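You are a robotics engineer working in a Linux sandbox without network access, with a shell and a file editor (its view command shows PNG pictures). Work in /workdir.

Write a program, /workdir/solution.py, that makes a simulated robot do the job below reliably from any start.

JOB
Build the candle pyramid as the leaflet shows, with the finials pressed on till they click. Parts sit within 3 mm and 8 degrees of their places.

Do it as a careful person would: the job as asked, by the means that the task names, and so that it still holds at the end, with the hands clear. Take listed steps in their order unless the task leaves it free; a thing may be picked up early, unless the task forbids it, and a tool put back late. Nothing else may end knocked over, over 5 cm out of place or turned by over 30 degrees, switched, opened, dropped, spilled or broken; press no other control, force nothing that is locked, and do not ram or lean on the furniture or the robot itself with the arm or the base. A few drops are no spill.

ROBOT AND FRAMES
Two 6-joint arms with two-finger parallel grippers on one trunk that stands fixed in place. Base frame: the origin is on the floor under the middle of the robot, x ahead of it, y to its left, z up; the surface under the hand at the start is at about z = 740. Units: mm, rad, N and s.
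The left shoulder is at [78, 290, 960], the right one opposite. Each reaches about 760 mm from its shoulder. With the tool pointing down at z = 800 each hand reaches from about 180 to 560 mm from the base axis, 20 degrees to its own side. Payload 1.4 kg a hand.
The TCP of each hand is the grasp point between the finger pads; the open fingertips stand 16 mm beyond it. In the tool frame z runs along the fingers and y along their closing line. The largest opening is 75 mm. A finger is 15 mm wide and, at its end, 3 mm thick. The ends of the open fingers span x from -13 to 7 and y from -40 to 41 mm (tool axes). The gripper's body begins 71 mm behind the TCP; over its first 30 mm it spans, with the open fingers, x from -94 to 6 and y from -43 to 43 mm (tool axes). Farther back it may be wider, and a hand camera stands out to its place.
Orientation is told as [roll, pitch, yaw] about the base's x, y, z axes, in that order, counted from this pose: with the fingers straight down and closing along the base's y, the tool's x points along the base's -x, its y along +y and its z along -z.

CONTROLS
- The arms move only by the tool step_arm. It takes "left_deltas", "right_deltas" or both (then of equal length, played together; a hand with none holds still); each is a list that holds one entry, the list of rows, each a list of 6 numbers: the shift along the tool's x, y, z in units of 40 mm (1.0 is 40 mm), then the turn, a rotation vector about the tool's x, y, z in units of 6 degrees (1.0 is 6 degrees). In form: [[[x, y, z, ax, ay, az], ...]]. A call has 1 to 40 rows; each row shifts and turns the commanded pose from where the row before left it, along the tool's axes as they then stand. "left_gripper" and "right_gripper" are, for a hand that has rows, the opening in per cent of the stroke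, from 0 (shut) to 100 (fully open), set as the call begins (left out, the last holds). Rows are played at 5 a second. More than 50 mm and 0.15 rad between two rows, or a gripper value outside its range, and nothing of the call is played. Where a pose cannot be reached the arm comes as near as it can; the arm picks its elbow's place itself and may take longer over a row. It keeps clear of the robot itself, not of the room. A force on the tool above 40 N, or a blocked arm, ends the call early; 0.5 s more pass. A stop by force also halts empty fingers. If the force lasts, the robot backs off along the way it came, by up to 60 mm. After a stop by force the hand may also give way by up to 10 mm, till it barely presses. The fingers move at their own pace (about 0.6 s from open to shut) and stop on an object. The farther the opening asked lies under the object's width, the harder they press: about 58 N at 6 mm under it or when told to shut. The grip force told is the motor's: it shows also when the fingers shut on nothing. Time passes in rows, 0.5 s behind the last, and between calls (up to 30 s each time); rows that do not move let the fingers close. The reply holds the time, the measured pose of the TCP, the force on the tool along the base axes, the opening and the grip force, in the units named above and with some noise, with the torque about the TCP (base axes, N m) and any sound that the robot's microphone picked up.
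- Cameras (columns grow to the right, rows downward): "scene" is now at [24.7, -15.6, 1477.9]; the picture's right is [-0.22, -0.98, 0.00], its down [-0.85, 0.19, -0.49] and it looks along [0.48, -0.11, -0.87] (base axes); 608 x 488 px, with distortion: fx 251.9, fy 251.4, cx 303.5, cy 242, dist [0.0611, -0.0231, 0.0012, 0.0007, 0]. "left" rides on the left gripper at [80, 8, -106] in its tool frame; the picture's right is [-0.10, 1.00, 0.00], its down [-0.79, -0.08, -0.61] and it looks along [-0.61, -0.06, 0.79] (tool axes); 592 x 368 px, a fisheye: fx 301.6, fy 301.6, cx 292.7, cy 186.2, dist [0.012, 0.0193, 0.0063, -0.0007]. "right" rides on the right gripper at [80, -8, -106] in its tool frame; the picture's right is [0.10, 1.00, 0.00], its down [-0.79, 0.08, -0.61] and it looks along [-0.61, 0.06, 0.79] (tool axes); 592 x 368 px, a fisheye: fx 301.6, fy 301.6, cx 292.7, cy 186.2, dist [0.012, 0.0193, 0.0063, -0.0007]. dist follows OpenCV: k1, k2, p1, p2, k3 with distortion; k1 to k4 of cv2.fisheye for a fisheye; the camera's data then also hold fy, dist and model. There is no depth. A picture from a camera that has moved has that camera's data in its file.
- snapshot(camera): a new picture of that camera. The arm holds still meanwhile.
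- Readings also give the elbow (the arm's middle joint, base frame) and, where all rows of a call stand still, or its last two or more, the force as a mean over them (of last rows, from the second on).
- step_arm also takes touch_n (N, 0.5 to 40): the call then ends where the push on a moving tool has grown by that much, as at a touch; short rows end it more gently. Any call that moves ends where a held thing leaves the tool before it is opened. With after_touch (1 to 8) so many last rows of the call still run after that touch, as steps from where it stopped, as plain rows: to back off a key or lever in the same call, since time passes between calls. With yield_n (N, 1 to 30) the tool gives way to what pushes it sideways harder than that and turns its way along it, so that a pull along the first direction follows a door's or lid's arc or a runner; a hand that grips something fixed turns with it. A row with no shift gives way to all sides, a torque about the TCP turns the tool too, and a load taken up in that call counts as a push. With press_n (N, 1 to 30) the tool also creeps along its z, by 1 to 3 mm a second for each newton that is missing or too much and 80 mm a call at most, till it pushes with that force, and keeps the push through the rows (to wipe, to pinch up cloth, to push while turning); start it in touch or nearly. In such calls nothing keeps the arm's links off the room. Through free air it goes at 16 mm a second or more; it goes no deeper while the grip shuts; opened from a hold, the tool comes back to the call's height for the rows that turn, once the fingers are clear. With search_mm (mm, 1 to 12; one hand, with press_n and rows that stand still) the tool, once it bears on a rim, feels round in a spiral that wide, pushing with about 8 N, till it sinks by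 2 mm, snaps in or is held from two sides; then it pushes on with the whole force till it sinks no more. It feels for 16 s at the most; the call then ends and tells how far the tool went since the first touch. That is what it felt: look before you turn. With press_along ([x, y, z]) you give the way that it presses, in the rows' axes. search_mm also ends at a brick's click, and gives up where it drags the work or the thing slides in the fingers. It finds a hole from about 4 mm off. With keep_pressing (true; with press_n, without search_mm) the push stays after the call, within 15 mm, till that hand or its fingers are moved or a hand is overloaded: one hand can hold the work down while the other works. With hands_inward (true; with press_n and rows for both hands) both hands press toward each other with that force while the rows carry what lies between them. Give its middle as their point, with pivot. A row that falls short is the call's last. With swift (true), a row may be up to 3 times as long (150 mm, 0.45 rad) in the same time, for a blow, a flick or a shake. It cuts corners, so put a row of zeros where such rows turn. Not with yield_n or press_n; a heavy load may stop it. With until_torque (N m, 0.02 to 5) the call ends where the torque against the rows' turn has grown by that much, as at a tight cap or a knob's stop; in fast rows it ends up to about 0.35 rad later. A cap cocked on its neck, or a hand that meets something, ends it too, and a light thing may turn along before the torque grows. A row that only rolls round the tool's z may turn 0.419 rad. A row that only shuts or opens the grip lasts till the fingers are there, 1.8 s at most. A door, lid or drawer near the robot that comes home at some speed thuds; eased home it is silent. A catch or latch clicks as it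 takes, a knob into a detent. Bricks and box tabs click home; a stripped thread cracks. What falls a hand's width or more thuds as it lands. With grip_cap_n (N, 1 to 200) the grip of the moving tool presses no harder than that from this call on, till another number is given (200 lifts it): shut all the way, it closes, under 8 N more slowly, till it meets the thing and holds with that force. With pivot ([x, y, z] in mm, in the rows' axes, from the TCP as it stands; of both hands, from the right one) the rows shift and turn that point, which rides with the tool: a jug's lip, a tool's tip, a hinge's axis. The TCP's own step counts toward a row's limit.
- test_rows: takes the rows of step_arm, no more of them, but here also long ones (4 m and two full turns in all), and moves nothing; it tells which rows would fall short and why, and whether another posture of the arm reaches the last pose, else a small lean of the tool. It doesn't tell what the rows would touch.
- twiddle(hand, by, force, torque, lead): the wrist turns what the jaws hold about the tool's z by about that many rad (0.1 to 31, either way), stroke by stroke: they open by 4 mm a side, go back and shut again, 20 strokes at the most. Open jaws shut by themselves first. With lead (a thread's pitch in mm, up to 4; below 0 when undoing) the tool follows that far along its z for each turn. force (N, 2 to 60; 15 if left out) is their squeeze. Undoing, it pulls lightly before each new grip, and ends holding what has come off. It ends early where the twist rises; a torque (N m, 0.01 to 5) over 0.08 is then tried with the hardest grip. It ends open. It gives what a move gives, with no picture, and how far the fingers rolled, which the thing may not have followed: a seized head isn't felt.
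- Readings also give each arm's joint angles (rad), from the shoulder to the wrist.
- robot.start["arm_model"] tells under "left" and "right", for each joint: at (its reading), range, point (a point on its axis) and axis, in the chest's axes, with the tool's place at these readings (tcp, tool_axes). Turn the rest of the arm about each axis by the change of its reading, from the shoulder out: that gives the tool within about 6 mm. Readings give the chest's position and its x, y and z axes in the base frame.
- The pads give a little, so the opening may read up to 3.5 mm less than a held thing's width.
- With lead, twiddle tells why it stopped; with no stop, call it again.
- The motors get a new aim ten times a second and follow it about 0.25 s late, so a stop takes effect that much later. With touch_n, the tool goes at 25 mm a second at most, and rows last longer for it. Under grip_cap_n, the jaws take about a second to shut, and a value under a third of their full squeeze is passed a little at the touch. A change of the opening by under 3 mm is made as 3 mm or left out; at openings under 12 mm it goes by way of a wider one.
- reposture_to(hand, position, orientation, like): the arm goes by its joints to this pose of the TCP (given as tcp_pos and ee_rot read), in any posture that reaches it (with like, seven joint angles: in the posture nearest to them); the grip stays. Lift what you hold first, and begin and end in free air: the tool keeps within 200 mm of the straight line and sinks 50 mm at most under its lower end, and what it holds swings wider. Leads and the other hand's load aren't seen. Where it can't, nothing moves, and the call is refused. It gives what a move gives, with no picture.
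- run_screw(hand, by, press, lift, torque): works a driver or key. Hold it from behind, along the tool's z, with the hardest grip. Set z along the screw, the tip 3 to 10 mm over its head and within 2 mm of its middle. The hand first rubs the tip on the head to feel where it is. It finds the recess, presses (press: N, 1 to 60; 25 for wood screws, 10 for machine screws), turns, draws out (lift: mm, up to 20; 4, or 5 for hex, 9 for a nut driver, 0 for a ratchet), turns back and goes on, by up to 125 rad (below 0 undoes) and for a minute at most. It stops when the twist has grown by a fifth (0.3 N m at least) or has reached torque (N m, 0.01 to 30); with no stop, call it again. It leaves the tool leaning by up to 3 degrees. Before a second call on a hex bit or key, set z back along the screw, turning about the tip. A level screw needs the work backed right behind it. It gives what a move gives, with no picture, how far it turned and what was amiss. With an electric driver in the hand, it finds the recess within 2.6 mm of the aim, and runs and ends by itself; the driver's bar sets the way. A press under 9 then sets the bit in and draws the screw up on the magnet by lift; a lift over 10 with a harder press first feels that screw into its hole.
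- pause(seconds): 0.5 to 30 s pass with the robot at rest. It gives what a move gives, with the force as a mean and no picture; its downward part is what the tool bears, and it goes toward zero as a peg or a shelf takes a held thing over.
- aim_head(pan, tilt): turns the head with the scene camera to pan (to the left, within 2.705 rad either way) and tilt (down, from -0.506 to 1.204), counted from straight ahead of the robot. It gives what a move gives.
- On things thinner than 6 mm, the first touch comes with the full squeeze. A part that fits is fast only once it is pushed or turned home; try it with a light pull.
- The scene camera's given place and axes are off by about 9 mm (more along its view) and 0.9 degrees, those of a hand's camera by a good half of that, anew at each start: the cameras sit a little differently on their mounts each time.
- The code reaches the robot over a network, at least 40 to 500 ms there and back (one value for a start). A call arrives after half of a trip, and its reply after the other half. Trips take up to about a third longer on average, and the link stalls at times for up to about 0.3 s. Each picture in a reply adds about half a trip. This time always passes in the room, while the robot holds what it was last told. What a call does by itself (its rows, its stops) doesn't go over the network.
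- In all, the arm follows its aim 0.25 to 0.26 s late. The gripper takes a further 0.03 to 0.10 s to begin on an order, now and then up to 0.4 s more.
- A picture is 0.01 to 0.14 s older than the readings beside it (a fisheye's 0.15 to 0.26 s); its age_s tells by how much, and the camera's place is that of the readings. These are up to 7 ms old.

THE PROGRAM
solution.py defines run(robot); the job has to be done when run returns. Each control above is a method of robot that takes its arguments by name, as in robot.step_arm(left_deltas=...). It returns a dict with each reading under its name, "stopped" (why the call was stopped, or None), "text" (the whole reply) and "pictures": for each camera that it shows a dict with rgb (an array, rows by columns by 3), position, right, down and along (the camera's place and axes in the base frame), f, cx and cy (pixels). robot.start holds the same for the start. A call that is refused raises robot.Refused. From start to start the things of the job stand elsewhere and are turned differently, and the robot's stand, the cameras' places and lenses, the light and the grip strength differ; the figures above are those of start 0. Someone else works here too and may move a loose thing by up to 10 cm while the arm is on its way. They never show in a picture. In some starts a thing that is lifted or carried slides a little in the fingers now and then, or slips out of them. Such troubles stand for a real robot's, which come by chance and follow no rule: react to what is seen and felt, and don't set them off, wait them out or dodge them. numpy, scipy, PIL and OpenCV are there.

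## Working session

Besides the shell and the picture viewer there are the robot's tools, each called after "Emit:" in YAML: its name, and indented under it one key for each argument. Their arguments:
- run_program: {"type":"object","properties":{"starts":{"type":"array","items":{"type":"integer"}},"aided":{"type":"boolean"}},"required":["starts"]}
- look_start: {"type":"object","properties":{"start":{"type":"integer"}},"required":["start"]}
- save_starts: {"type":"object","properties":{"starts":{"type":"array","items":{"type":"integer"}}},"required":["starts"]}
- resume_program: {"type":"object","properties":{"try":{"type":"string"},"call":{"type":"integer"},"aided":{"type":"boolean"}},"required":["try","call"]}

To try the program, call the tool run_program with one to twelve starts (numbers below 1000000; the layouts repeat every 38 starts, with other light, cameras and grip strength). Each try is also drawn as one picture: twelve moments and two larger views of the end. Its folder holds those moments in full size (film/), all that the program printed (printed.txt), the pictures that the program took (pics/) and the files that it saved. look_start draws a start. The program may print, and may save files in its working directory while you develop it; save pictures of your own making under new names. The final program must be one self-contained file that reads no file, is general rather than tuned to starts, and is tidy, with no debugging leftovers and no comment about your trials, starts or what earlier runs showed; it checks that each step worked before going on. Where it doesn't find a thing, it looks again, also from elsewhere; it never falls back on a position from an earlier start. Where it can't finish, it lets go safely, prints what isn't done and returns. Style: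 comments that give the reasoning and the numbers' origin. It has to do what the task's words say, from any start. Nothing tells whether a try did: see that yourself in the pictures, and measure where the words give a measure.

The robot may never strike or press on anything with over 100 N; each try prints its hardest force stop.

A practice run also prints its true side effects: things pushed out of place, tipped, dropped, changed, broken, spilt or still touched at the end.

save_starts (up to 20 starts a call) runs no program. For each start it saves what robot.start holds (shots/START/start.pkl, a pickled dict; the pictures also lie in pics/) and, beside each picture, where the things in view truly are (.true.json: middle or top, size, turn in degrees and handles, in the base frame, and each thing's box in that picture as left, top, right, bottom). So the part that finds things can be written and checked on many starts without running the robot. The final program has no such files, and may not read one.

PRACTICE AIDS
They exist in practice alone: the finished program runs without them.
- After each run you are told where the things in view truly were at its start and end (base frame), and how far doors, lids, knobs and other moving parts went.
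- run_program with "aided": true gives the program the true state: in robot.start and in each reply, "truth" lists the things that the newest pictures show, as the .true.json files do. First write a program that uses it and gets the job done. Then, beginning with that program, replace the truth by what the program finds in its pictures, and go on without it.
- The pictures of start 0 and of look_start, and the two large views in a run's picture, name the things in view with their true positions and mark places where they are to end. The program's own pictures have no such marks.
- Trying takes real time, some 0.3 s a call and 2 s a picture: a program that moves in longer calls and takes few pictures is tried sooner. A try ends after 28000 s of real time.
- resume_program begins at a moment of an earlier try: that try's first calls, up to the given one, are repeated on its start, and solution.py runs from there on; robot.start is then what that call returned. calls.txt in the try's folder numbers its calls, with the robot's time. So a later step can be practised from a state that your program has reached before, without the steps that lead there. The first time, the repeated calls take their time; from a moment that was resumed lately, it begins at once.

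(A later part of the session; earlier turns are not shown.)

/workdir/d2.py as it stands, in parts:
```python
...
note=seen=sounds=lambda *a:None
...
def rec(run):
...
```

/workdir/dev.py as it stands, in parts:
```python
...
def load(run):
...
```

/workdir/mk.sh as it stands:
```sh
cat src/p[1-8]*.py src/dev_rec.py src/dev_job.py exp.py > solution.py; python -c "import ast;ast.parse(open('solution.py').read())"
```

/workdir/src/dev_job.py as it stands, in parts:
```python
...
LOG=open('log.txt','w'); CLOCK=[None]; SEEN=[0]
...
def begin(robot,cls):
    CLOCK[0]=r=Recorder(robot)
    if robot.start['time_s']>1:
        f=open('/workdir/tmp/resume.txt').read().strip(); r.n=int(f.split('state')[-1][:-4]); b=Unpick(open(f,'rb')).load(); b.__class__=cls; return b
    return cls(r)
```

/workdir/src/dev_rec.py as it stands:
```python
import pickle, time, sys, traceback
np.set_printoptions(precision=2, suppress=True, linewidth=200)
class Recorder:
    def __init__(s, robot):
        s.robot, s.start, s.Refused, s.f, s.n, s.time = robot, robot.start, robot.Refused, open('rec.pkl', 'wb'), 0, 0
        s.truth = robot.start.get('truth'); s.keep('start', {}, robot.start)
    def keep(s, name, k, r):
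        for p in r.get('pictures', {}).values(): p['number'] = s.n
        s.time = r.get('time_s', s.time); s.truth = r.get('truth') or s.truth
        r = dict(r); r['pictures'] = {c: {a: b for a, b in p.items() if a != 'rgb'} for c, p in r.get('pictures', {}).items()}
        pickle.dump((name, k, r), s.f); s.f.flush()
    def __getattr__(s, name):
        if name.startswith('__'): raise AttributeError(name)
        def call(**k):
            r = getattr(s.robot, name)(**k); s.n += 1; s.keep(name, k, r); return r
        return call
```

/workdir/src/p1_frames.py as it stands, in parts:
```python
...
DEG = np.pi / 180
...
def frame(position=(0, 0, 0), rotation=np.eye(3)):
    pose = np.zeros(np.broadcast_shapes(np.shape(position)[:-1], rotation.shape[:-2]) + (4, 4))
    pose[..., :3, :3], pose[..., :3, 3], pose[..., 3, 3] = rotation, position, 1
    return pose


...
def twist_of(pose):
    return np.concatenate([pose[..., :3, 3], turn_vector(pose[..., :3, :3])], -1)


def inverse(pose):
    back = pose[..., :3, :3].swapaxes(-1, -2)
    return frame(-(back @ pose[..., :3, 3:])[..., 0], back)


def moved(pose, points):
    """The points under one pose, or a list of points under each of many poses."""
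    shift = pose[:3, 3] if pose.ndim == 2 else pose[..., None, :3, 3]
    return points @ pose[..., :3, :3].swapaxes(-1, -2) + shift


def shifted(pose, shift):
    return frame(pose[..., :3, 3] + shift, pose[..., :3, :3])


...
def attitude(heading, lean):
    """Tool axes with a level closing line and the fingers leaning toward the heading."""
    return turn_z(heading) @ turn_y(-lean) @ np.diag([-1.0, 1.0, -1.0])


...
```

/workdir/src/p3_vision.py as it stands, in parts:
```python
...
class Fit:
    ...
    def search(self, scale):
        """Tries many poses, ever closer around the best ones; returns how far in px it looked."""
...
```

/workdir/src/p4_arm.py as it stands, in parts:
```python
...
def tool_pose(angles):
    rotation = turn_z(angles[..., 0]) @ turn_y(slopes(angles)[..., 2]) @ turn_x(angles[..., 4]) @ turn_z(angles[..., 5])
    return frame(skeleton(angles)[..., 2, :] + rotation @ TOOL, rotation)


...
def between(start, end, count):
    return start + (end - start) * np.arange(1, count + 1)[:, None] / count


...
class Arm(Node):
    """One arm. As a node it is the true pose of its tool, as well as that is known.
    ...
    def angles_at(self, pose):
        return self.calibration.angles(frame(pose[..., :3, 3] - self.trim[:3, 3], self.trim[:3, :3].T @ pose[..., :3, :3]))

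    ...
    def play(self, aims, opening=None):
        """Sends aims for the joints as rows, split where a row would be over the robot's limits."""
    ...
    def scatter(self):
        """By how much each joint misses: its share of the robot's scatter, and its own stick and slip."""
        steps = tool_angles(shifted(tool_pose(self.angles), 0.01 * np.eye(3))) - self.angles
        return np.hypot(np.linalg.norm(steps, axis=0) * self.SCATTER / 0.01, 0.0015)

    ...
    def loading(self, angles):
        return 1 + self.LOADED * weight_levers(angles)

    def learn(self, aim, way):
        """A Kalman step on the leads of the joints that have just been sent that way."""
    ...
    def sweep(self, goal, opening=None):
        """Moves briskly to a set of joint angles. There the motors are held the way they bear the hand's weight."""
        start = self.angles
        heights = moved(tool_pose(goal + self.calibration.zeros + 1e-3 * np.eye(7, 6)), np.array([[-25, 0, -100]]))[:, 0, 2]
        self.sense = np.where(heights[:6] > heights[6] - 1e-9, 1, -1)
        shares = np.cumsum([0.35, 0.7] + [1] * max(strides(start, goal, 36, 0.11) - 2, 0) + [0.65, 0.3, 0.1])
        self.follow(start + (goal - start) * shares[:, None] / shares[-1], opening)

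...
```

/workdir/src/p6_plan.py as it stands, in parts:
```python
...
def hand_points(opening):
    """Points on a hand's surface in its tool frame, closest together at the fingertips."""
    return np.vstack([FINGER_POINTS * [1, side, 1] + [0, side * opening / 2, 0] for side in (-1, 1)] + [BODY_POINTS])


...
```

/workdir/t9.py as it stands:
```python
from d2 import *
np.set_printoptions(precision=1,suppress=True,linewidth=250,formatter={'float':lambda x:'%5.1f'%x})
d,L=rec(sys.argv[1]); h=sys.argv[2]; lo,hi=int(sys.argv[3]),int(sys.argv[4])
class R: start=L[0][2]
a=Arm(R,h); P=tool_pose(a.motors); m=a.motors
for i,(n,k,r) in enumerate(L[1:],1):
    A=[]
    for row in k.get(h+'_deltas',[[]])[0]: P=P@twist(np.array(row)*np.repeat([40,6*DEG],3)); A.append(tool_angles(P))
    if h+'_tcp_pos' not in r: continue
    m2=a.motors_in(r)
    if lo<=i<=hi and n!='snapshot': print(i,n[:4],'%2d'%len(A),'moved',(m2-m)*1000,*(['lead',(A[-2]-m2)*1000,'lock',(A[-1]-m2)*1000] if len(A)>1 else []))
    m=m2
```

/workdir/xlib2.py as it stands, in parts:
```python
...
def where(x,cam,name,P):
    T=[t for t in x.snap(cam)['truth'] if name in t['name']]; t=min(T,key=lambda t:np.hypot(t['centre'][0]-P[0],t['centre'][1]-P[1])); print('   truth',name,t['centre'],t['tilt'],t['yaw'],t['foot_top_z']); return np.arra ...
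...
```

View /workdir/runs/027_start0/film.png

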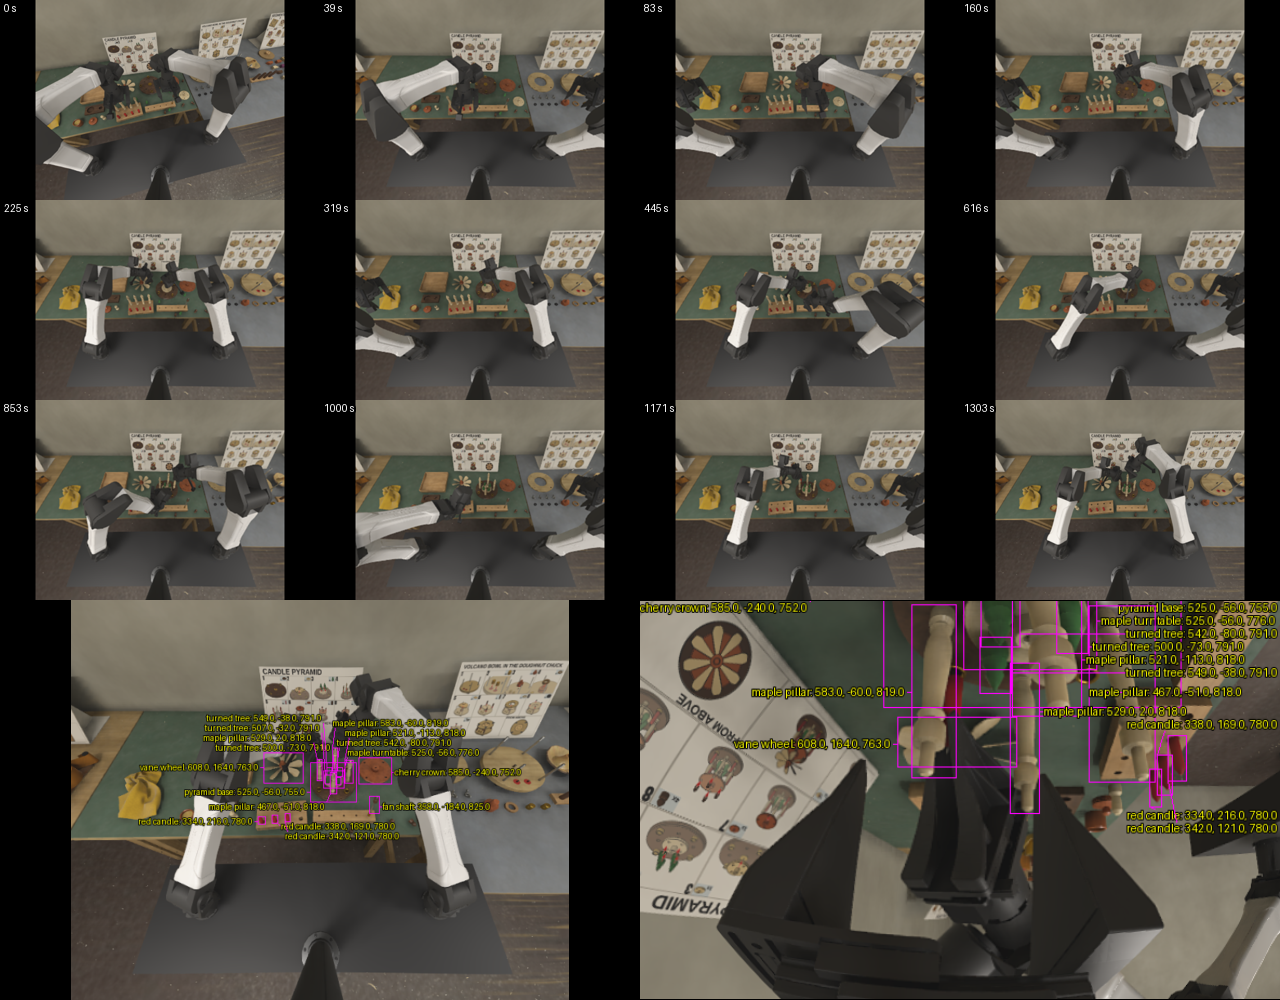

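```bash
cd /workdir && python t9.py 027_start0 left 542 566 | cut -c1-105; python - <<'E'
from d2 import *
d,L=rec('027_start0')
for i in (543,550,557,558,626): print(i,L[i][2]['left_joint angles'],L[i][2]['left_tcp_pos'],L[i][2]['left_wrist_force'])
E
cp exp.py exp_job.py; cat > exp.py <<'E'
def run(robot):
    b=begin(robot,Handler); r=b.robot
    try:
        a=b.arms[0]; b.arms[1].sweep(b.arms[1].parked); out=[]
        def rows(P): return (twist_of(inverse(P[:-1])@P[1:])/np.repeat([40,6*DEG],3)).round(6).tolist()
        for y,h,l in ((300,0,0),(300,80,0),(300,0,-25),(100,0,0),(100,-90,10),(100,-130,20),(100,0,-25),(0,-90,20),(0,-150,10),(430,90,20),(300,-80,-20)):
            for z in (760,800,850):
                G=frame([300,y,z],attitude(h*DEG,l*DEG)); P=np.array([tool_pose(q) for q in between(a.aim,a.angles_at(G),2)]+[shifted(G,[-5*k,0,0]-a.calibration.root) for k in range(1,39)])
                try: t=r.test_rows(left_deltas=[rows(np.r_[[tool_pose(a.aim)],P])])['text']
                except Exception as e: t=repr(e)
                out.append((y,h,l,z,t))
        pickle.dump(out,open('probe.pkl','wb'))
        a.sweep(a.angles_at(frame([560,150,1000],attitude(-.3,.8))))
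        rng=np.random.default_rng(0); res=[]
        for k in range(96):
            j=(3,0,4,3)[k%4]; n=(1,4,9)[k//4%3]; w=rng.choice([-1,1]); q=a.angles; F=a.leads[:,1]*a.loading(q); hold=q+a.leads[:,0]+F*a.HOLD*a.sense
            s0=hold.copy(); s0[j]=q[j]+a.leads[j,0]+.7*F[j]*w; s1=s0.copy(); s1[j]+=w*(.3*F[j]+.003)
            a.play([s0,*between(s0,s1,n),s1,hold]); res.append((j,n,w,(a.angles-q)[j]*w*1000,(s1-q)[j]*1000)); a.learn(s1,np.eye(6)[j]*w*a.loading(q))
        res=np.array(res); note(a.scatter()*1000)
        for j in (3,0,4):
            for n in (1,4,9): s=res[(res[:,0]==j)&(res[:,1]==n)]; note(j,n,'mean',s[:,3].mean(),'sd',s[:,3].std(),s[:,3].round(1))
    except Exception: traceback.print_exc(file=LOG); LOG.flush()
E
bash mk.sh
```

```text
542 step 15 moved [  4.8 -419.9 -228.6 637.9   3.9   3.0] lead [  1.8 -23.6 -22.9  31.0 -15.0 -11.8] lock
543 step 19 moved [514.2 1260.4 -1927.4 799.1 1380.4 1077.0] lead [ 10.8  40.8 -10.7  28.4  24.4  14.9] l
544 step  6 moved [ -0.3  13.6  16.2  -2.9   7.2   3.9] lead [  6.4  28.8  14.0  -5.4  20.0  12.1] lock [
545 step  6 moved [  0.1  -0.6 -36.3  11.1 -14.1  -5.9] lead [  5.9 -50.2  10.7  20.1 -17.3 -14.5] lock [
546 step  5 moved [  0.3  23.9 -21.2  27.6  10.7   0.1] lead [  5.7  18.9  19.4  12.2  22.5   6.2] lock [
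547 step  5 moved [ -0.0  -0.9   6.2   3.9   0.4   0.1] lead [  6.1 -49.0  -8.0 -12.5  11.7   6.3] lock [
548 step  6 moved [ -0.2 -14.3  29.8 -31.1   0.1   5.9] lead [  6.3 -61.6  33.9 -37.6 -19.3  10.3] lock [
549 step  5 moved [ -0.1   0.6  -8.5  -1.7  -0.2  -0.1] lead [  6.2 -56.9   7.3  -8.4  12.3   5.2] lock [
550 step  5 moved [  0.1   0.4 -25.4  18.1  -0.3   0.5] lead [  6.0 -56.5  24.1  18.6  12.3   4.7] lock [
551 step  5 moved [ -0.4  35.2 -80.6  42.4   0.2  -0.6] lead [  6.4   8.1  79.4  -7.7  11.8   5.8] lock [
552 step  5 moved [ -0.3  20.1 -70.6  32.7  -0.5  -0.3] lead [  6.4  23.1  69.4   8.3  12.5   5.4] lock [
553 step  5 moved [  0.4  33.4  -3.4  46.7   0.7   0.2] lead [  5.7  23.2  63.6   3.3  11.3   5.0] lock [
554 step  5 moved [ -0.3   1.1 -31.4   3.1   0.1  -0.1] lead [  6.4 -59.7  95.0 -52.7  11.9   5.3] lock [
555 step  5 moved [  0.3  36.9  58.7  22.4   0.7  31.3] lead [  5.8   1.7  36.3 -32.9  11.3  11.8] lock [
556 step  5 moved [  0.2  -6.5 -28.6 -15.6  -0.2 -23.4] lead [  5.9 -105.9  64.8 -65.3  12.2 -19.0] lock 
557 step  5 moved [ -0.4 -15.2   2.9 -20.1   0.5   0.4] lead [  6.4 -75.5  61.9 -34.9  11.5   4.3] lock [
558 step 15 moved [  0.3 289.8 -221.6  25.4   6.7  40.7] lead [  5.8 -350.7 835.0 -588.0 -28.0 -69.3] loc
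559 step  0 moved [  0.0  -0.1  -0.3  -0.5   1.5   5.2]
560 step  0 moved [  0.0   0.0   0.0   0.0   0.0   0.0]
561 step  0 moved [  0.0   0.0   0.0   0.0   0.0   0.0]
562 step  0 moved [  0.0   0.0   0.0   0.0   0.0   0.0]
565 step 10 moved [  5.4 -11.1   0.1 -56.5   2.2 -31.8] lead [  9.7 -418.9 837.3 -540.1 -32.5 -85.2] lock
566 step 10 moved [  0.5   2.6  -1.1  -1.2  -3.8  -8.1] lead [-14.2 -421.4 838.3 -538.9 -33.6 -99.7] lock
543 [0.354, 1.093, 0.0, 0.473, 0.794, 0.754, -0.691] [607.8, -11.0, 970.4] [-1.2, -0.7, 0.4]
550 [0.354, 1.117, 0.0, 0.435, 0.82, 0.75, -0.696] [607.8, -11.6, 968.4] [-0.2, -0.3, -0.6]
557 [0.354, 1.222, 0.0, 0.281, 0.93, 0.749, -0.703] [604.0, -10.5, 947.3] [-1.6, -0.6, -0.9]
558 [0.354, 1.51, 0.0, 0.059, 0.956, 0.742, -0.744] [608.0, -11.8, 847.0] [14.0, -2.3, 4.2]
626 [0.351, 1.016, 0.0, 1.281, -0.037, 0.784, -0.531] [591.7, -3.1, 820.7] [-7.8, 2.7, -0.3]
```

Emit:
run_program:
  starts: [0]
  aided: true

```text
start 0: the program ran to its end; ended at 228 s after 131 calls; force stops 0; side effects: none; picture: runs/028_start0/film.png
truly, at the start (base frame, mm): pyramid base middle [585.0, -49.0, 755.0], turned -89.0 degrees; maple turntable middle [421.0, -306.0, 753.0], turned -14.0 degrees; cherry crown middle [585.0, -240.0, 752.0], turned -90.0 degrees; fan shaft middle [358.0, -184.0, 825.0], turned -90.0 degrees; vane wheel middle [608.0, 164.0, 763.0], turned -79.0 degrees; maple pillar middle [388.0, 221.0, 822.0], turned -85.0 degrees; turned tree middle [413.0, 6.0, 767.0], turned -91.0 degrees; red candle middle [334.0, 217.0, 780.0], turned -85.0 degrees; maple pillar middle [392.0, 174.0, 822.0], turned -85.0 degrees; turned tree middle [462.0, 83.0, 767.0], turned -58.0 degrees; red candle middle [338.0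, 169.0, 780.0], turned -85.0 degrees; maple pillar middle [396.0, 126.0, 822.0], turned -85.0 degrees; turned tree middle [314.0, -151.0, 767.0], turned 135.0 degrees; red candle middle [342.0, 121.0, 780.0], turned -85.0 degrees; maple pillar middle [400.0, 78.0, 822.0], turned -85.0 degrees; turned tree middle [473.0, -200.0, 767.0], turned 84.0 degrees
truly, at the end (base frame, mm): pyramid base middle [585.0, -49.0, 755.0], turned -89.0 degrees; maple turntable middle [421.0, -306.0, 753.0], turned -14.0 degrees; cherry crown middle [585.0, -240.0, 752.0], turned -90.0 degrees; fan shaft middle [358.0, -184.0, 825.0], turned -90.0 degrees; vane wheel middle [608.0, 164.0, 763.0], turned -79.0 degrees; maple pillar middle [388.0, 221.0, 822.0], turned -85.0 degrees; turned tree middle [413.0, 6.0, 767.0], turned -91.0 degrees; red candle middle [334.0, 217.0, 780.0], turned -85.0 degrees; maple pillar middle [392.0, 174.0, 822.0], turned -85.0 degrees; turned tree middle [462.0, 83.0, 767.0], turned -58.0 degrees; red candle middle [338.0, 169.0, 780.0], turned -85.0 degrees; maple pillar middle [396.0, 126.0, 822.0], turned -85.0 degrees; turned tree middle [314.0, -151.0, 767.0], turned 135.0 degrees; red candle middle [342.0, 121.0, 780.0], turned -85.0 degrees; maple pillar middle [400.0, 78.0, 822.0], turned -85.0 degrees; turned tree middle [473.0, -200.0, 767.0], turned 84.0 degrees
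```

```bash
cd /workdir && cat runs/028_start0/log.txt | cut -c1-170; python - <<'E'
import pickle
o=pickle.load(open('/workdir/runs/028_start0/probe.pkl','rb')); print(o[0]); print(o[16])
E
```

```text
 131 [2.04 2.9  4.51 3.   1.79 1.79]
 131 3 1 mean 1.82 sd 1.89 [ 3.4  0.2  5.3  5.   0.3  0.1  1.1 -0.   0.3  1.7  0.9  0.2  0.4  5.   3.5  1.7]
 131 3 4 mean 4.84 sd 2.89 [-0.  11.6  7.2  6.6  4.5  4.3  3.8  5.5  7.1  3.2  6.2  7.3  1.4  5.3  3.5 -0. ]
 131 3 9 mean 5.20 sd 2.05 [1.7 8.7 4.5 2.5 5.  4.3 6.6 4.9 8.6 4.2 6.7 3.4 4.3 5.4 8.5 3.8]
 131 0 1 mean 3.20 sd 1.18 [2.9 1.4 5.2 2.7 4.3 1.9 3.6 3.6]
 131 0 4 mean 3.70 sd 1.15 [5.1 5.6 3.8 2.2 2.9 2.5 3.2 4.3]
 131 0 9 mean 3.66 sd 1.01 [3.3 2.9 3.4 5.3 3.8 3.2 2.3 5.2]
 131 4 1 mean 2.16 sd 1.14 [1.7 1.6 2.  0.4 2.3 4.2 1.5 3.6]
 131 4 4 mean 3.15 sd 1.05 [1.3 2.9 3.3 2.  5.  3.3 3.7 3.7]
 131 4 9 mean 2.52 sd 1.67 [ 3.4  4.  -0.6  2.4  4.6  2.1  3.6  0.5]
(300, 0, 0, 760, "left hand would fall short: row 22, 23, 24, 25, 26, 27, 28, 29, 30, 31, 32, 33, 34, 35, 36, 37, 38, 39, 40 (row 22: the arm would meet the robot's body; short by 6.0 mm and 0.0 rad; no clear posture reaches the last pose from here)")
(100, -130, 20, 800, "left hand would fall short: row 16, 17, 18, 19, 20, 21, 22, 23, 24, 25, 26, 27, 28, 29, 30, 31, 32, 33, 34, 35, 36, 37, 38, 39, 40 (row 16: the arm would meet the robot's body; short by 4.0 mm and 0.0 rad; no clear posture reaches the last pose from here)")
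```

```bash
cd /workdir && python - <<'E'
from d2 import *
import re
o=pickle.load(open('/workdir/runs/028_start0/probe.pkl','rb')); d,L=rec('028_start0')
class R: start=L[0][2]
a=Arm(R,'left'); np.set_printoptions(precision=0,suppress=True)
for y,h,l,z,t in o:
    m=re.search(r'\(row (\d+): ([^;]*); short by ([\d.]+)',t)
    if not m: print(y,h,l,z,t[:80]); continue
    x=300-5*(int(m[1])-2)+float(m[3]); G=frame([x,y,z],attitude(h*DEG,l*DEG)); H=hand_points(75); P=moved(G,H); k=np.where(P[:,2]<892,P[:,0],999).argmin()
    print(y,h,l,z,m[2][-22:],'x',x,'nearest',P[k],'tool',H[k],'j3 %.2f'%a.angles_at(G)[2])
E
```

```text
300 0 0 760  meet the robot's body x 206.0 nearest [106. 279. 891.] tool [ 100.  -21. -131.] j3 2.69
300 0 0 800  meet the robot's body x 217.0 nearest [208. 252. 890.] tool [  9. -48. -90.] j3 2.60
300 0 0 850  meet the robot's body x 228.0 nearest [221. 246. 891.] tool [  7. -54. -41.] j3 2.45
300 80 0 760  meet the robot's body x 226.0 nearest [163. 303. 830.] tool [  8.  62. -70.] j3 2.74
300 80 0 800  meet the robot's body x 226.0 nearest [163. 303. 870.] tool [  8.  62. -70.] j3 2.68
300 80 0 850  meet the robot's body x 208.0 nearest [154. 303. 891.] tool [  7.  54. -41.] j3 2.62
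300 0 -25 760  meet the robot's body x 154.0 nearest [127. 321. 889.] tool [  79.   21. -105.] j3 2.52
300 0 -25 800  meet the robot's body x 173.0 nearest [160. 262. 788.] tool [  7. -38.  16.] j3 2.43
300 0 -25 850  meet the robot's body x 176.0 nearest [163. 262. 838.] tool [  7. -38.  16.] j3 2.36
100 0 0 760  meet the robot's body x 171.0 nearest [ 71.  79. 891.] tool [ 100.  -21. -131.] j3 2.43
100 0 0 800  meet the robot's body x 171.0 nearest [162.  52. 890.] tool [  9. -48. -90.] j3 2.39
100 0 0 850  meet the robot's body x 171.0 nearest [164.  46. 891.] tool [  7. -54. -41.] j3 2.30
100 -90 10 760  meet the robot's body x 227.0 nearest [164. 120. 827.] tool [  8. -62. -70.] j3 2.39
100 -90 10 800  meet the robot's body x 227.0 nearest [164. 120. 867.] tool [  8. -62. -70.] j3 2.34
100 -90 10 850  meet the robot's body x 209.0 nearest [154.  97. 886.] tool [ -9. -55. -34.] j3 2.30
100 -130 20 760  meet the robot's body x 255.0 nearest [166.  91. 858.] tool [-94. -62. -70.] j3 2.32
100 -130 20 800  meet the robot's body x 234.0 nearest [148.  81. 882.] tool [-93. -54. -53.] j3 2.35
100 -130 20 850  meet the robot's body x 208.0 nearest [149. 109. 889.] tool [-42. -51. -26.] j3 2.33
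100 0 -25 760  meet the robot's body x 154.0 nearest [127. 121. 889.] tool [  79.   21. -105.] j3 2.19
100 0 -25 800  meet the robot's body x 173.0 nearest [160.  62. 788.] tool [  7. -38.  16.] j3 2.11
100 0 -25 850  meet the robot's body x 176.0 nearest [163.  62. 838.] tool [  7. -38.  16.] j3 2.05
0 -90 20 760  meet the robot's body x 227.0 nearest [164.  32. 823.] tool [  8. -62. -70.] j3 2.19
0 -90 20 800  meet the robot's body x 227.0 nearest [164.  32. 863.] tool [  8. -62. -70.] j3 2.15
0 -90 20 850  meet the robot's body x 209.0 nearest [149.  23. 892.] tool [  7. -60. -47.] j3 2.10
0 -150 10 760  meet the robot's body x 266.0 nearest [165.  14. 845.] tool [-94. -62. -70.] j3 1.91
0 -150 10 800  meet the robot's body x 250.0 nearest [149.  14. 885.] tool [-94. -62. -70.] j3 1.92
0 -150 10 850  meet the robot's body x 205.0 nearest [142.  24. 891.] tool [-48. -52. -33.] j3 1.94
430 90 20 760  meet the robot's body x 227.0 nearest [164. 398. 823.] tool [  8.  62. -70.] j3 2.70
430 90 20 800  meet the robot's body x 227.0 nearest [164. 398. 863.] tool [  8.  62. -70.] j3 2.64
430 90 20 850  meet the robot's body x 209.0 nearest [149. 407. 892.] tool [  7.  60. -47.] j3 2.58
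300 -80 -20 760  meet the robot's body x 224.0 nearest [165. 273. 829.] tool [  8. -62. -70.] j3 2.58
300 -80 -20 800  meet the robot's body x 224.0 nearest [165. 273. 869.] tool [  8. -62. -70.] j3 2.55
300 -80 -20 850  meet the robot's body x 208.0 nearest [156. 280. 880.] tool [  0. -55. -32.] j3 2.52
```

```bash
cd /workdir && ls && wc -l src/* && cat mk.sh && cat exp_job.py && cat src/p1*.py
```

```text
a1.py
a2.py
a3.py
a4.py
a4b.py
a5.py
a6.py
all4.sh
cam.py
d2.py
dev.py
ed.py
exp.py
exp_job.py
kin.py
kin_test.py
lay.py
lg.sh
lk.py
mk.sh
mock.py
mock2.py
opt.py
pics
runs
shots
solution.py
src
start0
t1.py
t10.py
t2.py
t3.py
t4.py
t5.py
t6.py
t7.py
t8.py
t9.py
tmp
xlib.py
xlib2.py
    35 src/dev_job.py
    16 src/dev_rec.py
   160 src/p1_frames.py
   255 src/p2_shapes.py
   333 src/p3_vision.py
   292 src/p4_arm.py
   228 src/p5_survey.py
   202 src/p6_plan.py
   254 src/p7_hands.py
   243 src/p8_job.py
  2018 total
cat src/p[1-8]*.py src/dev_rec.py src/dev_job.py exp.py > solution.py; python -c "import ast;ast.parse(open('solution.py').read())"
def trouble_hook(b):
    if os.path.exists('/workdir/tmp/stop_on_trouble'): traceback.print_exc(file=LOG); raise RuntimeError('stop')
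def run(robot):
    b=begin(robot,Builder)
    try: b.build(); note('DONE')
    except Exception: traceback.print_exc(file=LOG,chain=False); LOG.flush()
"""Builds the candle pyramid in the order of its leaflet.

The arms are soft and their readings are off by degrees, while the fits leave about a
millimetre. So the program first calibrates each arm on the pyramid's base, keeps a model
of every part, and lines each part up with its seat by fitting both outlines in the
pictures of the hands. Lengths are in mm and angles in rad, unless a name says degrees.
"""
import itertools

import cv2
import numpy as np
from scipy import ndimage
from scipy.optimize import least_squares
from scipy.spatial import ConvexHull, cKDTree
from scipy.spatial.transform import Rotation

TABLE = 740.0
UP = np.array([0.0, 0.0, 1.0])
DEG = np.pi / 180


class Trouble(Exception):
    """A step did not work; the text says what was seen or felt."""


# ---------------------------------------------------------------- frames

# Most of these take one pose or a whole array of them.

def frame(position=(0, 0, 0), rotation=np.eye(3)):
    pose = np.zeros(np.broadcast_shapes(np.shape(position)[:-1], rotation.shape[:-2]) + (4, 4))
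    pose[..., :3, :3], pose[..., :3, 3], pose[..., 3, 3] = rotation, position, 1
    return pose


def turn(vector):
    return cv2.Rodrigues(np.array(vector, float))[0]


def turn_in_plane(i, j, angle):
    rotation = np.zeros(np.shape(angle) + (3, 3)) + np.eye(3)
    rotation[..., i, i] = rotation[..., j, j] = np.cos(angle)
    rotation[..., j, i], rotation[..., i, j] = np.sin(angle), -np.sin(angle)
    return rotation


def turn_x(angle):
    return turn_in_plane(1, 2, angle)


def turn_y(angle):
    return turn_in_plane(2, 0, angle)


def turn_z(angle):
    return turn_in_plane(0, 1, angle)


def turn_vector(rotation):
    return Rotation.from_matrix(rotation).as_rotvec()


def turn_between(a, b):
    """The shortest turn that takes direction a to direction b."""
    axis = np.cross(a, b)
    sine = np.linalg.norm(axis)
    return turn(axis / (sine + 1e-12) * np.arctan2(sine, a @ b))


def twist(vector):
    return frame(vector[:3], turn(vector[3:]))


def twist_of(pose):
    return np.concatenate([pose[..., :3, 3], turn_vector(pose[..., :3, :3])], -1)


def inverse(pose):
    back = pose[..., :3, :3].swapaxes(-1, -2)
    return frame(-(back @ pose[..., :3, 3:])[..., 0], back)


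def moved(pose, points):
    """The points under one pose, or a list of points under each of many poses."""
    shift = pose[:3, 3] if pose.ndim == 2 else pose[..., None, :3, 3]
    return points @ pose[..., :3, :3].swapaxes(-1, -2) + shift


def shifted(pose, shift):
    return frame(pose[..., :3, 3] + shift, pose[..., :3, :3])


def adjoint(pose):
    """Takes a small twist from a pose's own axes to those that the pose is given in."""
    rotation = pose[:3, :3]
    return np.block([[rotation, np.cross(pose[:3, 3], rotation.T).T], [np.zeros((3, 3)), rotation]])


def unit(vectors):
    return vectors / (np.linalg.norm(vectors, axis=-1, keepdims=True) + 1e-12)


def level(angle):
    """The level direction (or directions) of that bearing."""
    return np.stack([np.cos(angle), np.sin(angle), 0 * angle], -1)


def bearing(vector):
    return np.arctan2(vector[..., 1], vector[..., 0])


def wrapped(angle, period=2 * np.pi):
    return (angle + period / 2) % period - period / 2


def tilt_of(pose):
    return np.arccos(np.clip(pose[2, 2], -1, 1))


def attitude(heading, lean):
    """Tool axes with a level closing line and the fingers leaning toward the heading."""
    return turn_z(heading) @ turn_y(-lean) @ np.diag([-1.0, 1.0, -1.0])


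def sigmas(across, up, tilt, spin):
    """One sigma of a pose: level and upright shift in mm, tilt and spin in degrees."""
    return np.array([across, across, up, tilt * DEG, tilt * DEG, spin * DEG])


FIXED = np.zeros(6)


class Node:
    """A pose within its parent's, with the slack (one sigma, parent's axes) that a look may take up."""

    def __init__(self, local, slack, parent=None):
        self.local, self.slack, self.parent = local, np.array(slack, float), parent

    @property
    def pose(self):
        return self.local if self.parent is None else self.parent.pose @ self.local

    @property
    def place(self):
        return self.pose[:3, 3].copy()

    def chain(self):
        return [self] + (self.parent.chain() if self.parent else [])

    def hang(self, parent, pose, slack):
        self.parent, self.slack = parent, np.array(slack, float)
        self.local = pose if parent is None else inverse(parent.pose) @ pose

    def adjust(self, step):
        self.local = frame(self.local[:3, 3] + step[:3], turn(step[3:]) @ self.local[:3, :3])

    def slack_frame(self):
        return frame(self.place, self.parent.pose[:3, :3] if self.parent else np.eye(3))
```

```bash
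cd /workdir && cat src/p2*.py
```

```text
# ---------------------------------------------------------------- shapes

# Each colour as log(red / green), log(blue / green) and log(brightness), counted from the
# bench's green, then the spread of each. They were sampled on the parts in pictures.
COLOURS = {
    "bench": (0.00, 0.00, -0.15, 0.05, 0.06, 0.55),
    "maple": (0.24, -0.08, 0.40, 0.05, 0.06, 0.40),
    "beech": (0.32, -0.14, 0.30, 0.05, 0.06, 0.40),
    "cherry": (0.59, -0.19, 0.00, 0.10, 0.08, 0.40),
    "walnut": (0.34, -0.04, -0.30, 0.08, 0.06, 0.35),
    "red": (1.05, 0.00, -0.25, 0.20, 0.12, 0.45),
    "fir": (-0.24, -0.28, -0.25, 0.12, 0.10, 0.45),
    "brass": (0.40, -0.48, -0.15, 0.09, 0.18, 0.50),
    "steel": (0.19, 0.02, -0.05, 0.05, 0.07, 0.50),
    "hand": (0.17, 0.08, -0.50, 0.07, 0.07, 0.50),
    "paper": (0.19, 0.07, 0.80, 0.04, 0.06, 0.30),
    "grey": (0.12, 0.16, 0.10, 0.04, 0.05, 0.30),
}
COLOUR_NAMES = list(COLOURS)


class Lathe:
    """A turned solid, upright at (x, y), from its profile of (height, radius) pairs."""

    def __init__(self, colour, profile, at=(0, 0)):
        self.colour, self.at = colour, np.array([at[0], at[1], 0.0])
        closed = np.array([(profile[0][0], 0)] + profile + [(profile[-1][0], 0)], float)
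        self.z, self.r = closed.T
        self.rise, self.flare = np.diff(self.z), np.diff(self.r)
        self.walls = np.flatnonzero(self.rise > 0)

    def outline(self, eye, spacing):
        """Points of the outline as seen from the eye, with tangents and outward directions."""
        eye = eye - self.at
        normals = unit(np.c_[self.rise, -self.flare])
        for i in self.walls:
            # Rays graze a cone where cos(angle from the eye) = its radius at eye level / distance.
            cosine = (self.r[i] + self.flare[i] / self.rise[i] * (eye[2] - self.z[i])) / np.hypot(*eye[:2])
            count = round(np.hypot(self.rise[i], self.flare[i]) / spacing)
            if abs(cosine) < 1 and count:
                share = (np.arange(count)[:, None] + 0.5) / count
                for out in level(bearing(eye) + np.arccos(cosine) * np.array([-1, 1])):
                    along = out * self.flare[i] + UP * self.rise[i]
                    yield self.at + out * self.r[i] + UP * self.z[i] + share * along, along, out
        for i in range(1, len(self.z) - 1):
            below, above = normals[i - 1], normals[i]
            if below[0] * above[1] - below[1] * above[0] > 0.05:
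                out = ring_directions(self.r[i], spacing)
                points = out * self.r[i] + UP * self.z[i]
                sight = np.c_[((eye - points) * out).sum(1), eye[2] - points[:, 2]]
                rim = (sight @ below) * (sight @ above) < 0
                mean = below + above
                yield self.at + points[rim], np.cross(UP, out[rim]), out[rim] * mean[0] + UP * mean[1]

    def hides(self, points, eye, margin):
        """Which of the points lie behind or in the solid, grown by the margin."""
        i = self.walls
        start, ray = (points - self.at)[:, None], (eye - points)[:, None] + 1e-9
        pad = max(margin, -0.05)
        ends = np.stack([self.z[i] - pad - start[..., 2], self.z[i + 1] + pad - start[..., 2]]) / ray[..., 2]
        first, last = np.maximum(ends.min(0), 0), np.minimum(ends.max(0), 1)
        slope = self.flare[i] / self.rise[i]
        radius, growth = self.r[i] + margin + slope * (start[..., 2] - self.z[i]), slope * ray[..., 2]
        a = (ray[..., :2] ** 2).sum(-1) - growth ** 2
        b = (start * ray)[..., :2].sum(-1) - radius * growth
        t = np.stack([first, last, np.clip(-b / (a + 1e-9), first, last)])
        widest = np.maximum(self.r[i], self.r[i + 1]) + margin
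        off_axis = np.hypot(start[..., 0] + t * ray[..., 0], start[..., 1] + t * ray[..., 1])
        return ((off_axis < np.minimum(radius + t * growth, widest)).any(0) & (first < last)).any(1)

    def distance(self, points):
        i = self.walls
        points = points - self.at
        out = np.hypot(points[:, :1], points[:, 1:2]) - np.maximum(self.r[i], self.r[i + 1])
        beyond = np.maximum(self.z[i] - points[:, 2:], points[:, 2:] - self.z[i + 1])
        return np.where((out > 0) & (beyond > 0), np.hypot(out, beyond), np.maximum(out, beyond)).min(1)

    def skin(self, spacing):
        heights = np.unique(np.r_[self.z, np.arange(self.z[0], self.z[-1], spacing)])
        rings = list(zip(self.z, self.r)) + list(zip(heights, np.interp(heights, self.z, self.r)))
        rings += [(self.z[0], r) for r in np.arange(spacing, self.r[1], spacing)]
        return self.at + np.vstack([ring_directions(r, spacing, 6) * r + UP * z for z, r in set(rings)])


def ring_directions(radius, spacing, fewest=14):
    count = int(np.clip(2 * np.pi * radius / spacing, fewest, 90))
    return level(np.arange(count) * 2 * np.pi / count)


class Block:
    """The convex solid around some corners. Each seam lists corners where it merges into another."""

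    def __init__(self, colour, corners, seams=()):
        self.colour, self.corners = colour, np.array(corners, float)
        hull = ConvexHull(self.corners)
        self.normals, self.offsets, self.faces = hull.equations[:, :3], hull.equations[:, 3], hull.simplices
        edges = [(f, g, *np.delete(self.faces[f], k)) for (f, k), g in np.ndenumerate(hull.neighbors) if f < g]
        self.edges = np.array([edge for edge in edges if not any(set(edge[2:]) <= set(seam) for seam in seams)])

    def outline(self, eye, spacing):
        facing = self.normals @ eye + self.offsets > 0
        for f, g, a, b in self.edges[facing[self.edges[:, 0]] != facing[self.edges[:, 1]]]:
            along = self.corners[b] - self.corners[a]
            count = round(np.linalg.norm(along) / spacing / 2)
            share = (np.arange(count)[:, None] + 0.5) / max(count, 1)
            yield self.corners[a] + share * along, along, self.normals[f] + self.normals[g]

    def hides(self, points, eye, margin):
        height = points @ self.normals.T + self.offsets - margin
        rate = (eye - points) @ self.normals.T + 1e-12
        first = np.where(rate < 0, -height / rate, 0).max(1).clip(0)
        return first < np.where(rate > 0, -height / rate, 1).min(1).clip(None, 1)

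    def distance(self, points):
        return (points @ self.normals.T + self.offsets).max(1)

    def skin(self, spacing):
        points = []
        for a, b, c in self.corners[self.faces]:
            n = int(2 * max(np.linalg.norm([b - a, c - a], axis=1)) / spacing) + 1
            points += [a + (b - a) * i / n + (c - a) * j / n for i in range(n + 1) for j in range(n + 1 - i)]
        points = np.array(points)
        return np.r_[self.corners, points[np.unique(points // spacing, axis=0, return_index=True)[1]]]


def box(colour, xs, ys, zs):
    return Block(colour, list(itertools.product(xs, ys, zs)))


class Hole:
    """The mouth of a hole in a level face of the given colour."""

    def __init__(self, colour, centre, radius):
        self.colour, self.centre, self.radius = colour, np.array(centre, float), radius

    def outline(self, eye, spacing):
        if unit(eye - self.centre)[2] > 0.25:
            out = ring_directions(self.radius, spacing)
            yield self.centre + out * self.radius, np.cross(UP, out), -out


class Shape:
    """Solids and holes in a part's own frame: the origin under its foot, z along its axis.

    It looks the same so many times (repeats) in a turn about z, or at any angle if that is 0.
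    If it can lie on its side, lying is how many degrees its axis then is from upright.
    """

    def __init__(self, name, solids, holes=(), repeats=0, lying=0):
        self.name, self.solids, self.holes, self.repeats, self.lying = name, solids, list(holes), repeats, lying * DEG
        self.skins = [solid.skin(np.clip(np.ptp(solid.skin(30.0), axis=0).max() / 20, 2.5, 9)) for solid in solids]
        self.skin = np.vstack(self.skins)
        self.height = self.skin[:, 2].max()
        self.radius = np.hypot(*self.skin[:, :2].T).max()
        self.middle = (self.skin.min(0) + self.skin.max(0)) / 2
        self.reach = np.linalg.norm(self.skin - self.middle, axis=1).max()

    def outline(self, eye, spacing):
        """Rows of point, tangent, outward direction and the number of the colour inside."""
        rows = [np.zeros((0, 10))]
        for piece in self.solids + self.holes:
            for vectors in piece.outline(eye, spacing):
                colour = np.full((len(vectors[0]), 1), COLOUR_NAMES.index(piece.colour))
                rows.append(np.hstack([*np.broadcast_arrays(*vectors), colour]))
        rows = np.vstack(rows)
        return rows[~self.hides(rows[:, :3], eye, -0.3)]

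    def hides(self, points, eye, margin):
        return np.any([solid.hides(points, eye, margin) for solid in self.solids], axis=0)

    def distance(self, points):
        return np.min([solid.distance(points) for solid in self.solids], axis=0)

    def resting(self, tilt=0.0, height=0.0):
        """Its pose at that tilt on a level face, with its middle over the origin."""
        rotation = turn_y(tilt)
        return frame([-(rotation @ self.middle)[0], 0, height - (self.skin @ rotation[2]).min()], rotation)

    def rests(self):
        return [self.resting()] + [self.resting(self.lying)] * (self.lying > 0)


def four(radius, degrees, height=0.0):
    return level((degrees + 90 * np.arange(4)) * DEG) * radius + UP * height


def vane(angle):
    outline = [(17, 5.3), (71.4, 17.2), (84.8, 10.1)]
    corners = np.array([(x, side * y, z) for x, y in outline for side in (-1, 1) for z in (-1, 1)])
    return Block("maple", moved(frame(UP * 14.2, turn_z(angle) @ turn_x(30 * DEG)), corners))


# The parts were measured by fitting these outlines to many close pictures, and with the gripper.
PILLAR_HOLES, CUPS, TREE_HOLES = four(58, 45, 20), four(80, 0, 31), four(30, 0, 8)
BASE = Shape("base", [Lathe("walnut", [(0, 92.5), (1.5, 95), (5.2, 95), (10.3, 91.7), (12.7, 93.7), (19.2, 93.7), (20, 92)]),
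                      Lathe("brass", [(20, 15.9), (23.2, 15.9), (23.2, 2.8), (30, 2.8), (31, 2)])]
             + [Lathe("brass", [(20, 10.25), (30.5, 10.25)], cup) for cup in CUPS],
             [Hole("walnut", hole, 5.2) for hole in PILLAR_HOLES], repeats=4)
TURNTABLE = Shape("turntable", [Lathe("maple", [(0, 42.6), (1, 42.9), (7.8, 42.9), (7.8, 8.9), (25.8, 8.9), (26.8, 8.3)])],
                  [Hole("maple", hole, 3.2) for hole in [*TREE_HOLES, UP * 26.8]], repeats=4)
CROWN = Shape("crown", [Lathe("cherry", [(0, 65.1), (6.2, 70.1), (7, 70.1), (9, 68.6), (9, 15.8), (25, 15.8)])],
              [Hole("cherry", hole, 4.2) for hole in four(58, 45, 9)] + [Hole("cherry", UP * 25, 3.5)], repeats=4)
WHEEL = Shape("vane wheel", [Lathe("cherry", [(0, 16.8), (22.8, 16.8), (26.8, 8.9), (42, 8.9), (46, 6.6)])]
              + [vane(45 * DEG * k) for k in range(8)], repeats=8)
PILLAR = Shape("pillar", [Lathe("maple", [
    (0, 4), (1, 5), (12, 5), (12, 9), (23.1, 9), (27.2, 6.6), (30.1, 8.1), (34.8, 6.4), (46, 8.7), (55.6, 9), (79, 7.2),
    (98.2, 5.9), (102.8, 8), (106.5, 5.8), (110.8, 9), (122, 9), (122, 4), (138, 4), (139, 3)])], lying=90)
CANDLE = Shape("candle", [Lathe("red", [(0, 6.3), (1, 6.95), (57.8, 6.95), (62.2, 4.7), (65.7, 1.1)])], lying=90)
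TREE = Shape("tree", [Lathe("maple", [(0, 2.4), (0.7, 3), (7.2, 3)]), Lathe("fir", [
    (7.2, 5.5), (12.4, 10.4), (21.3, 10.4), (28.6, 6.7), (29.5, 9), (40, 4.3), (40.4, 6.4), (54.3, 0.8)])], lying=101)
FINIAL = Shape("finial", [Lathe("walnut", [
    (0, 8.8), (10.6, 8.8), (13.5, 5.5), (17.4, 7.7), (21.8, 7.9), (26.7, 5.1), (30.8, 1.2)])], lying=95)
SHAFT = Shape("fan shaft", [Lathe("steel", [(0, 2.3), (0.8, 2.95), (128.4, 2.95)]),
                            Lathe("walnut", [(128.4, 5.7), (130.4, 7.9), (147.2, 7.9), (148.6, 6.9)]),
                            Lathe("steel", [(148.6, 2.95), (161.2, 2.95), (162, 2.3)])], lying=88)
WIDE_RACK = Shape("wide rack", [box("beech", (-50.5, 50.5), (-95.7, 95.7), (0, 25))], repeats=2)
LONG_RACK = Shape("long rack", [box("beech", (-22.6, 22.6), (-118.5, 118.5), (0, 25))], repeats=2)
LEAFLET = Shape("leaflet", [Block("paper", [(x + back, y, z) for x, z in ((0, 0), (111, 275)) for y in (-210, 210)
                                            for back in (0, 3)])], repeats=1)
CUP = Shape("cup", [Lathe("brass", [(0, 10.25), (10.5, 10.25)])])
SLEEVE = Shape("sleeve", [Lathe("brass", [(25, 5), (51, 5)])])


def finger(side):
    """A finger with its pad at y = 0: cross-sections from its tip on, and the web behind them."""
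    cuts = np.array([[(6.8, 0, 16), (6.8, 2.6, 16), (-4.2, 0, 16), (-4.2, 2.6, 16)],
                     [(6.7, 0.8, -10.6), (6.7, 7.5, -10.6), (-17.5, 0, 1.6), (-17.5, 7, 1.6)],
                     [(7, 1, -52.4), (7, 22.5, -47.1), (-48.5, 2.2, -32.7), (-48.5, 15, -32.7)],
                     [(7, 1, -70), (8.3, 25, -70), (-48, 1, -70), (-48, 25, -70)]]) * [1, side, 1]
    web = np.array([(-93, 3, -49), (-93, 14, -49), (-94, 3, -70), (-94, 25, -70)]) * [1, side, 1]
    return ([Block("hand", np.r_[cuts[k], cuts[k + 1]], [range(4 * (k > 0)), range(4, 8)]) for k in range(3)]
            + [Block("hand", np.r_[cuts[2, 2:], cuts[3, 2:], web], [range(4)])])


FINGERS = [Shape("finger", finger(side)) for side in (-1, 1)]
PALM = Shape("palm", [box("hand", (-97, 9), (-48, 48), (-90, -61))])
# What a hand's own camera does not see: the gripper's end block and motor, the camera and its stalk.
WRIST = Shape("wrist", [box("hand", (-97, -72), (-30, 30), (-110, -90)), Lathe("hand", [(-200, 31), (-90, 31)], (-44, 0)),
                        box("hand", (74, 100), (-21, 21), (-131, -105)), box("hand", (-15, 74), (-16, 16), (-131, -115))])


class Thing(Node):
    def __init__(self, shape, local, slack, parent=None):
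        super().__init__(local, slack, parent)
        self.shape = shape

    @property
    def middle(self):
        return moved(self.pose, self.shape.middle)

    @property
    def top(self):
        return moved(self.pose, self.shape.skin)[:, 2].max()
```

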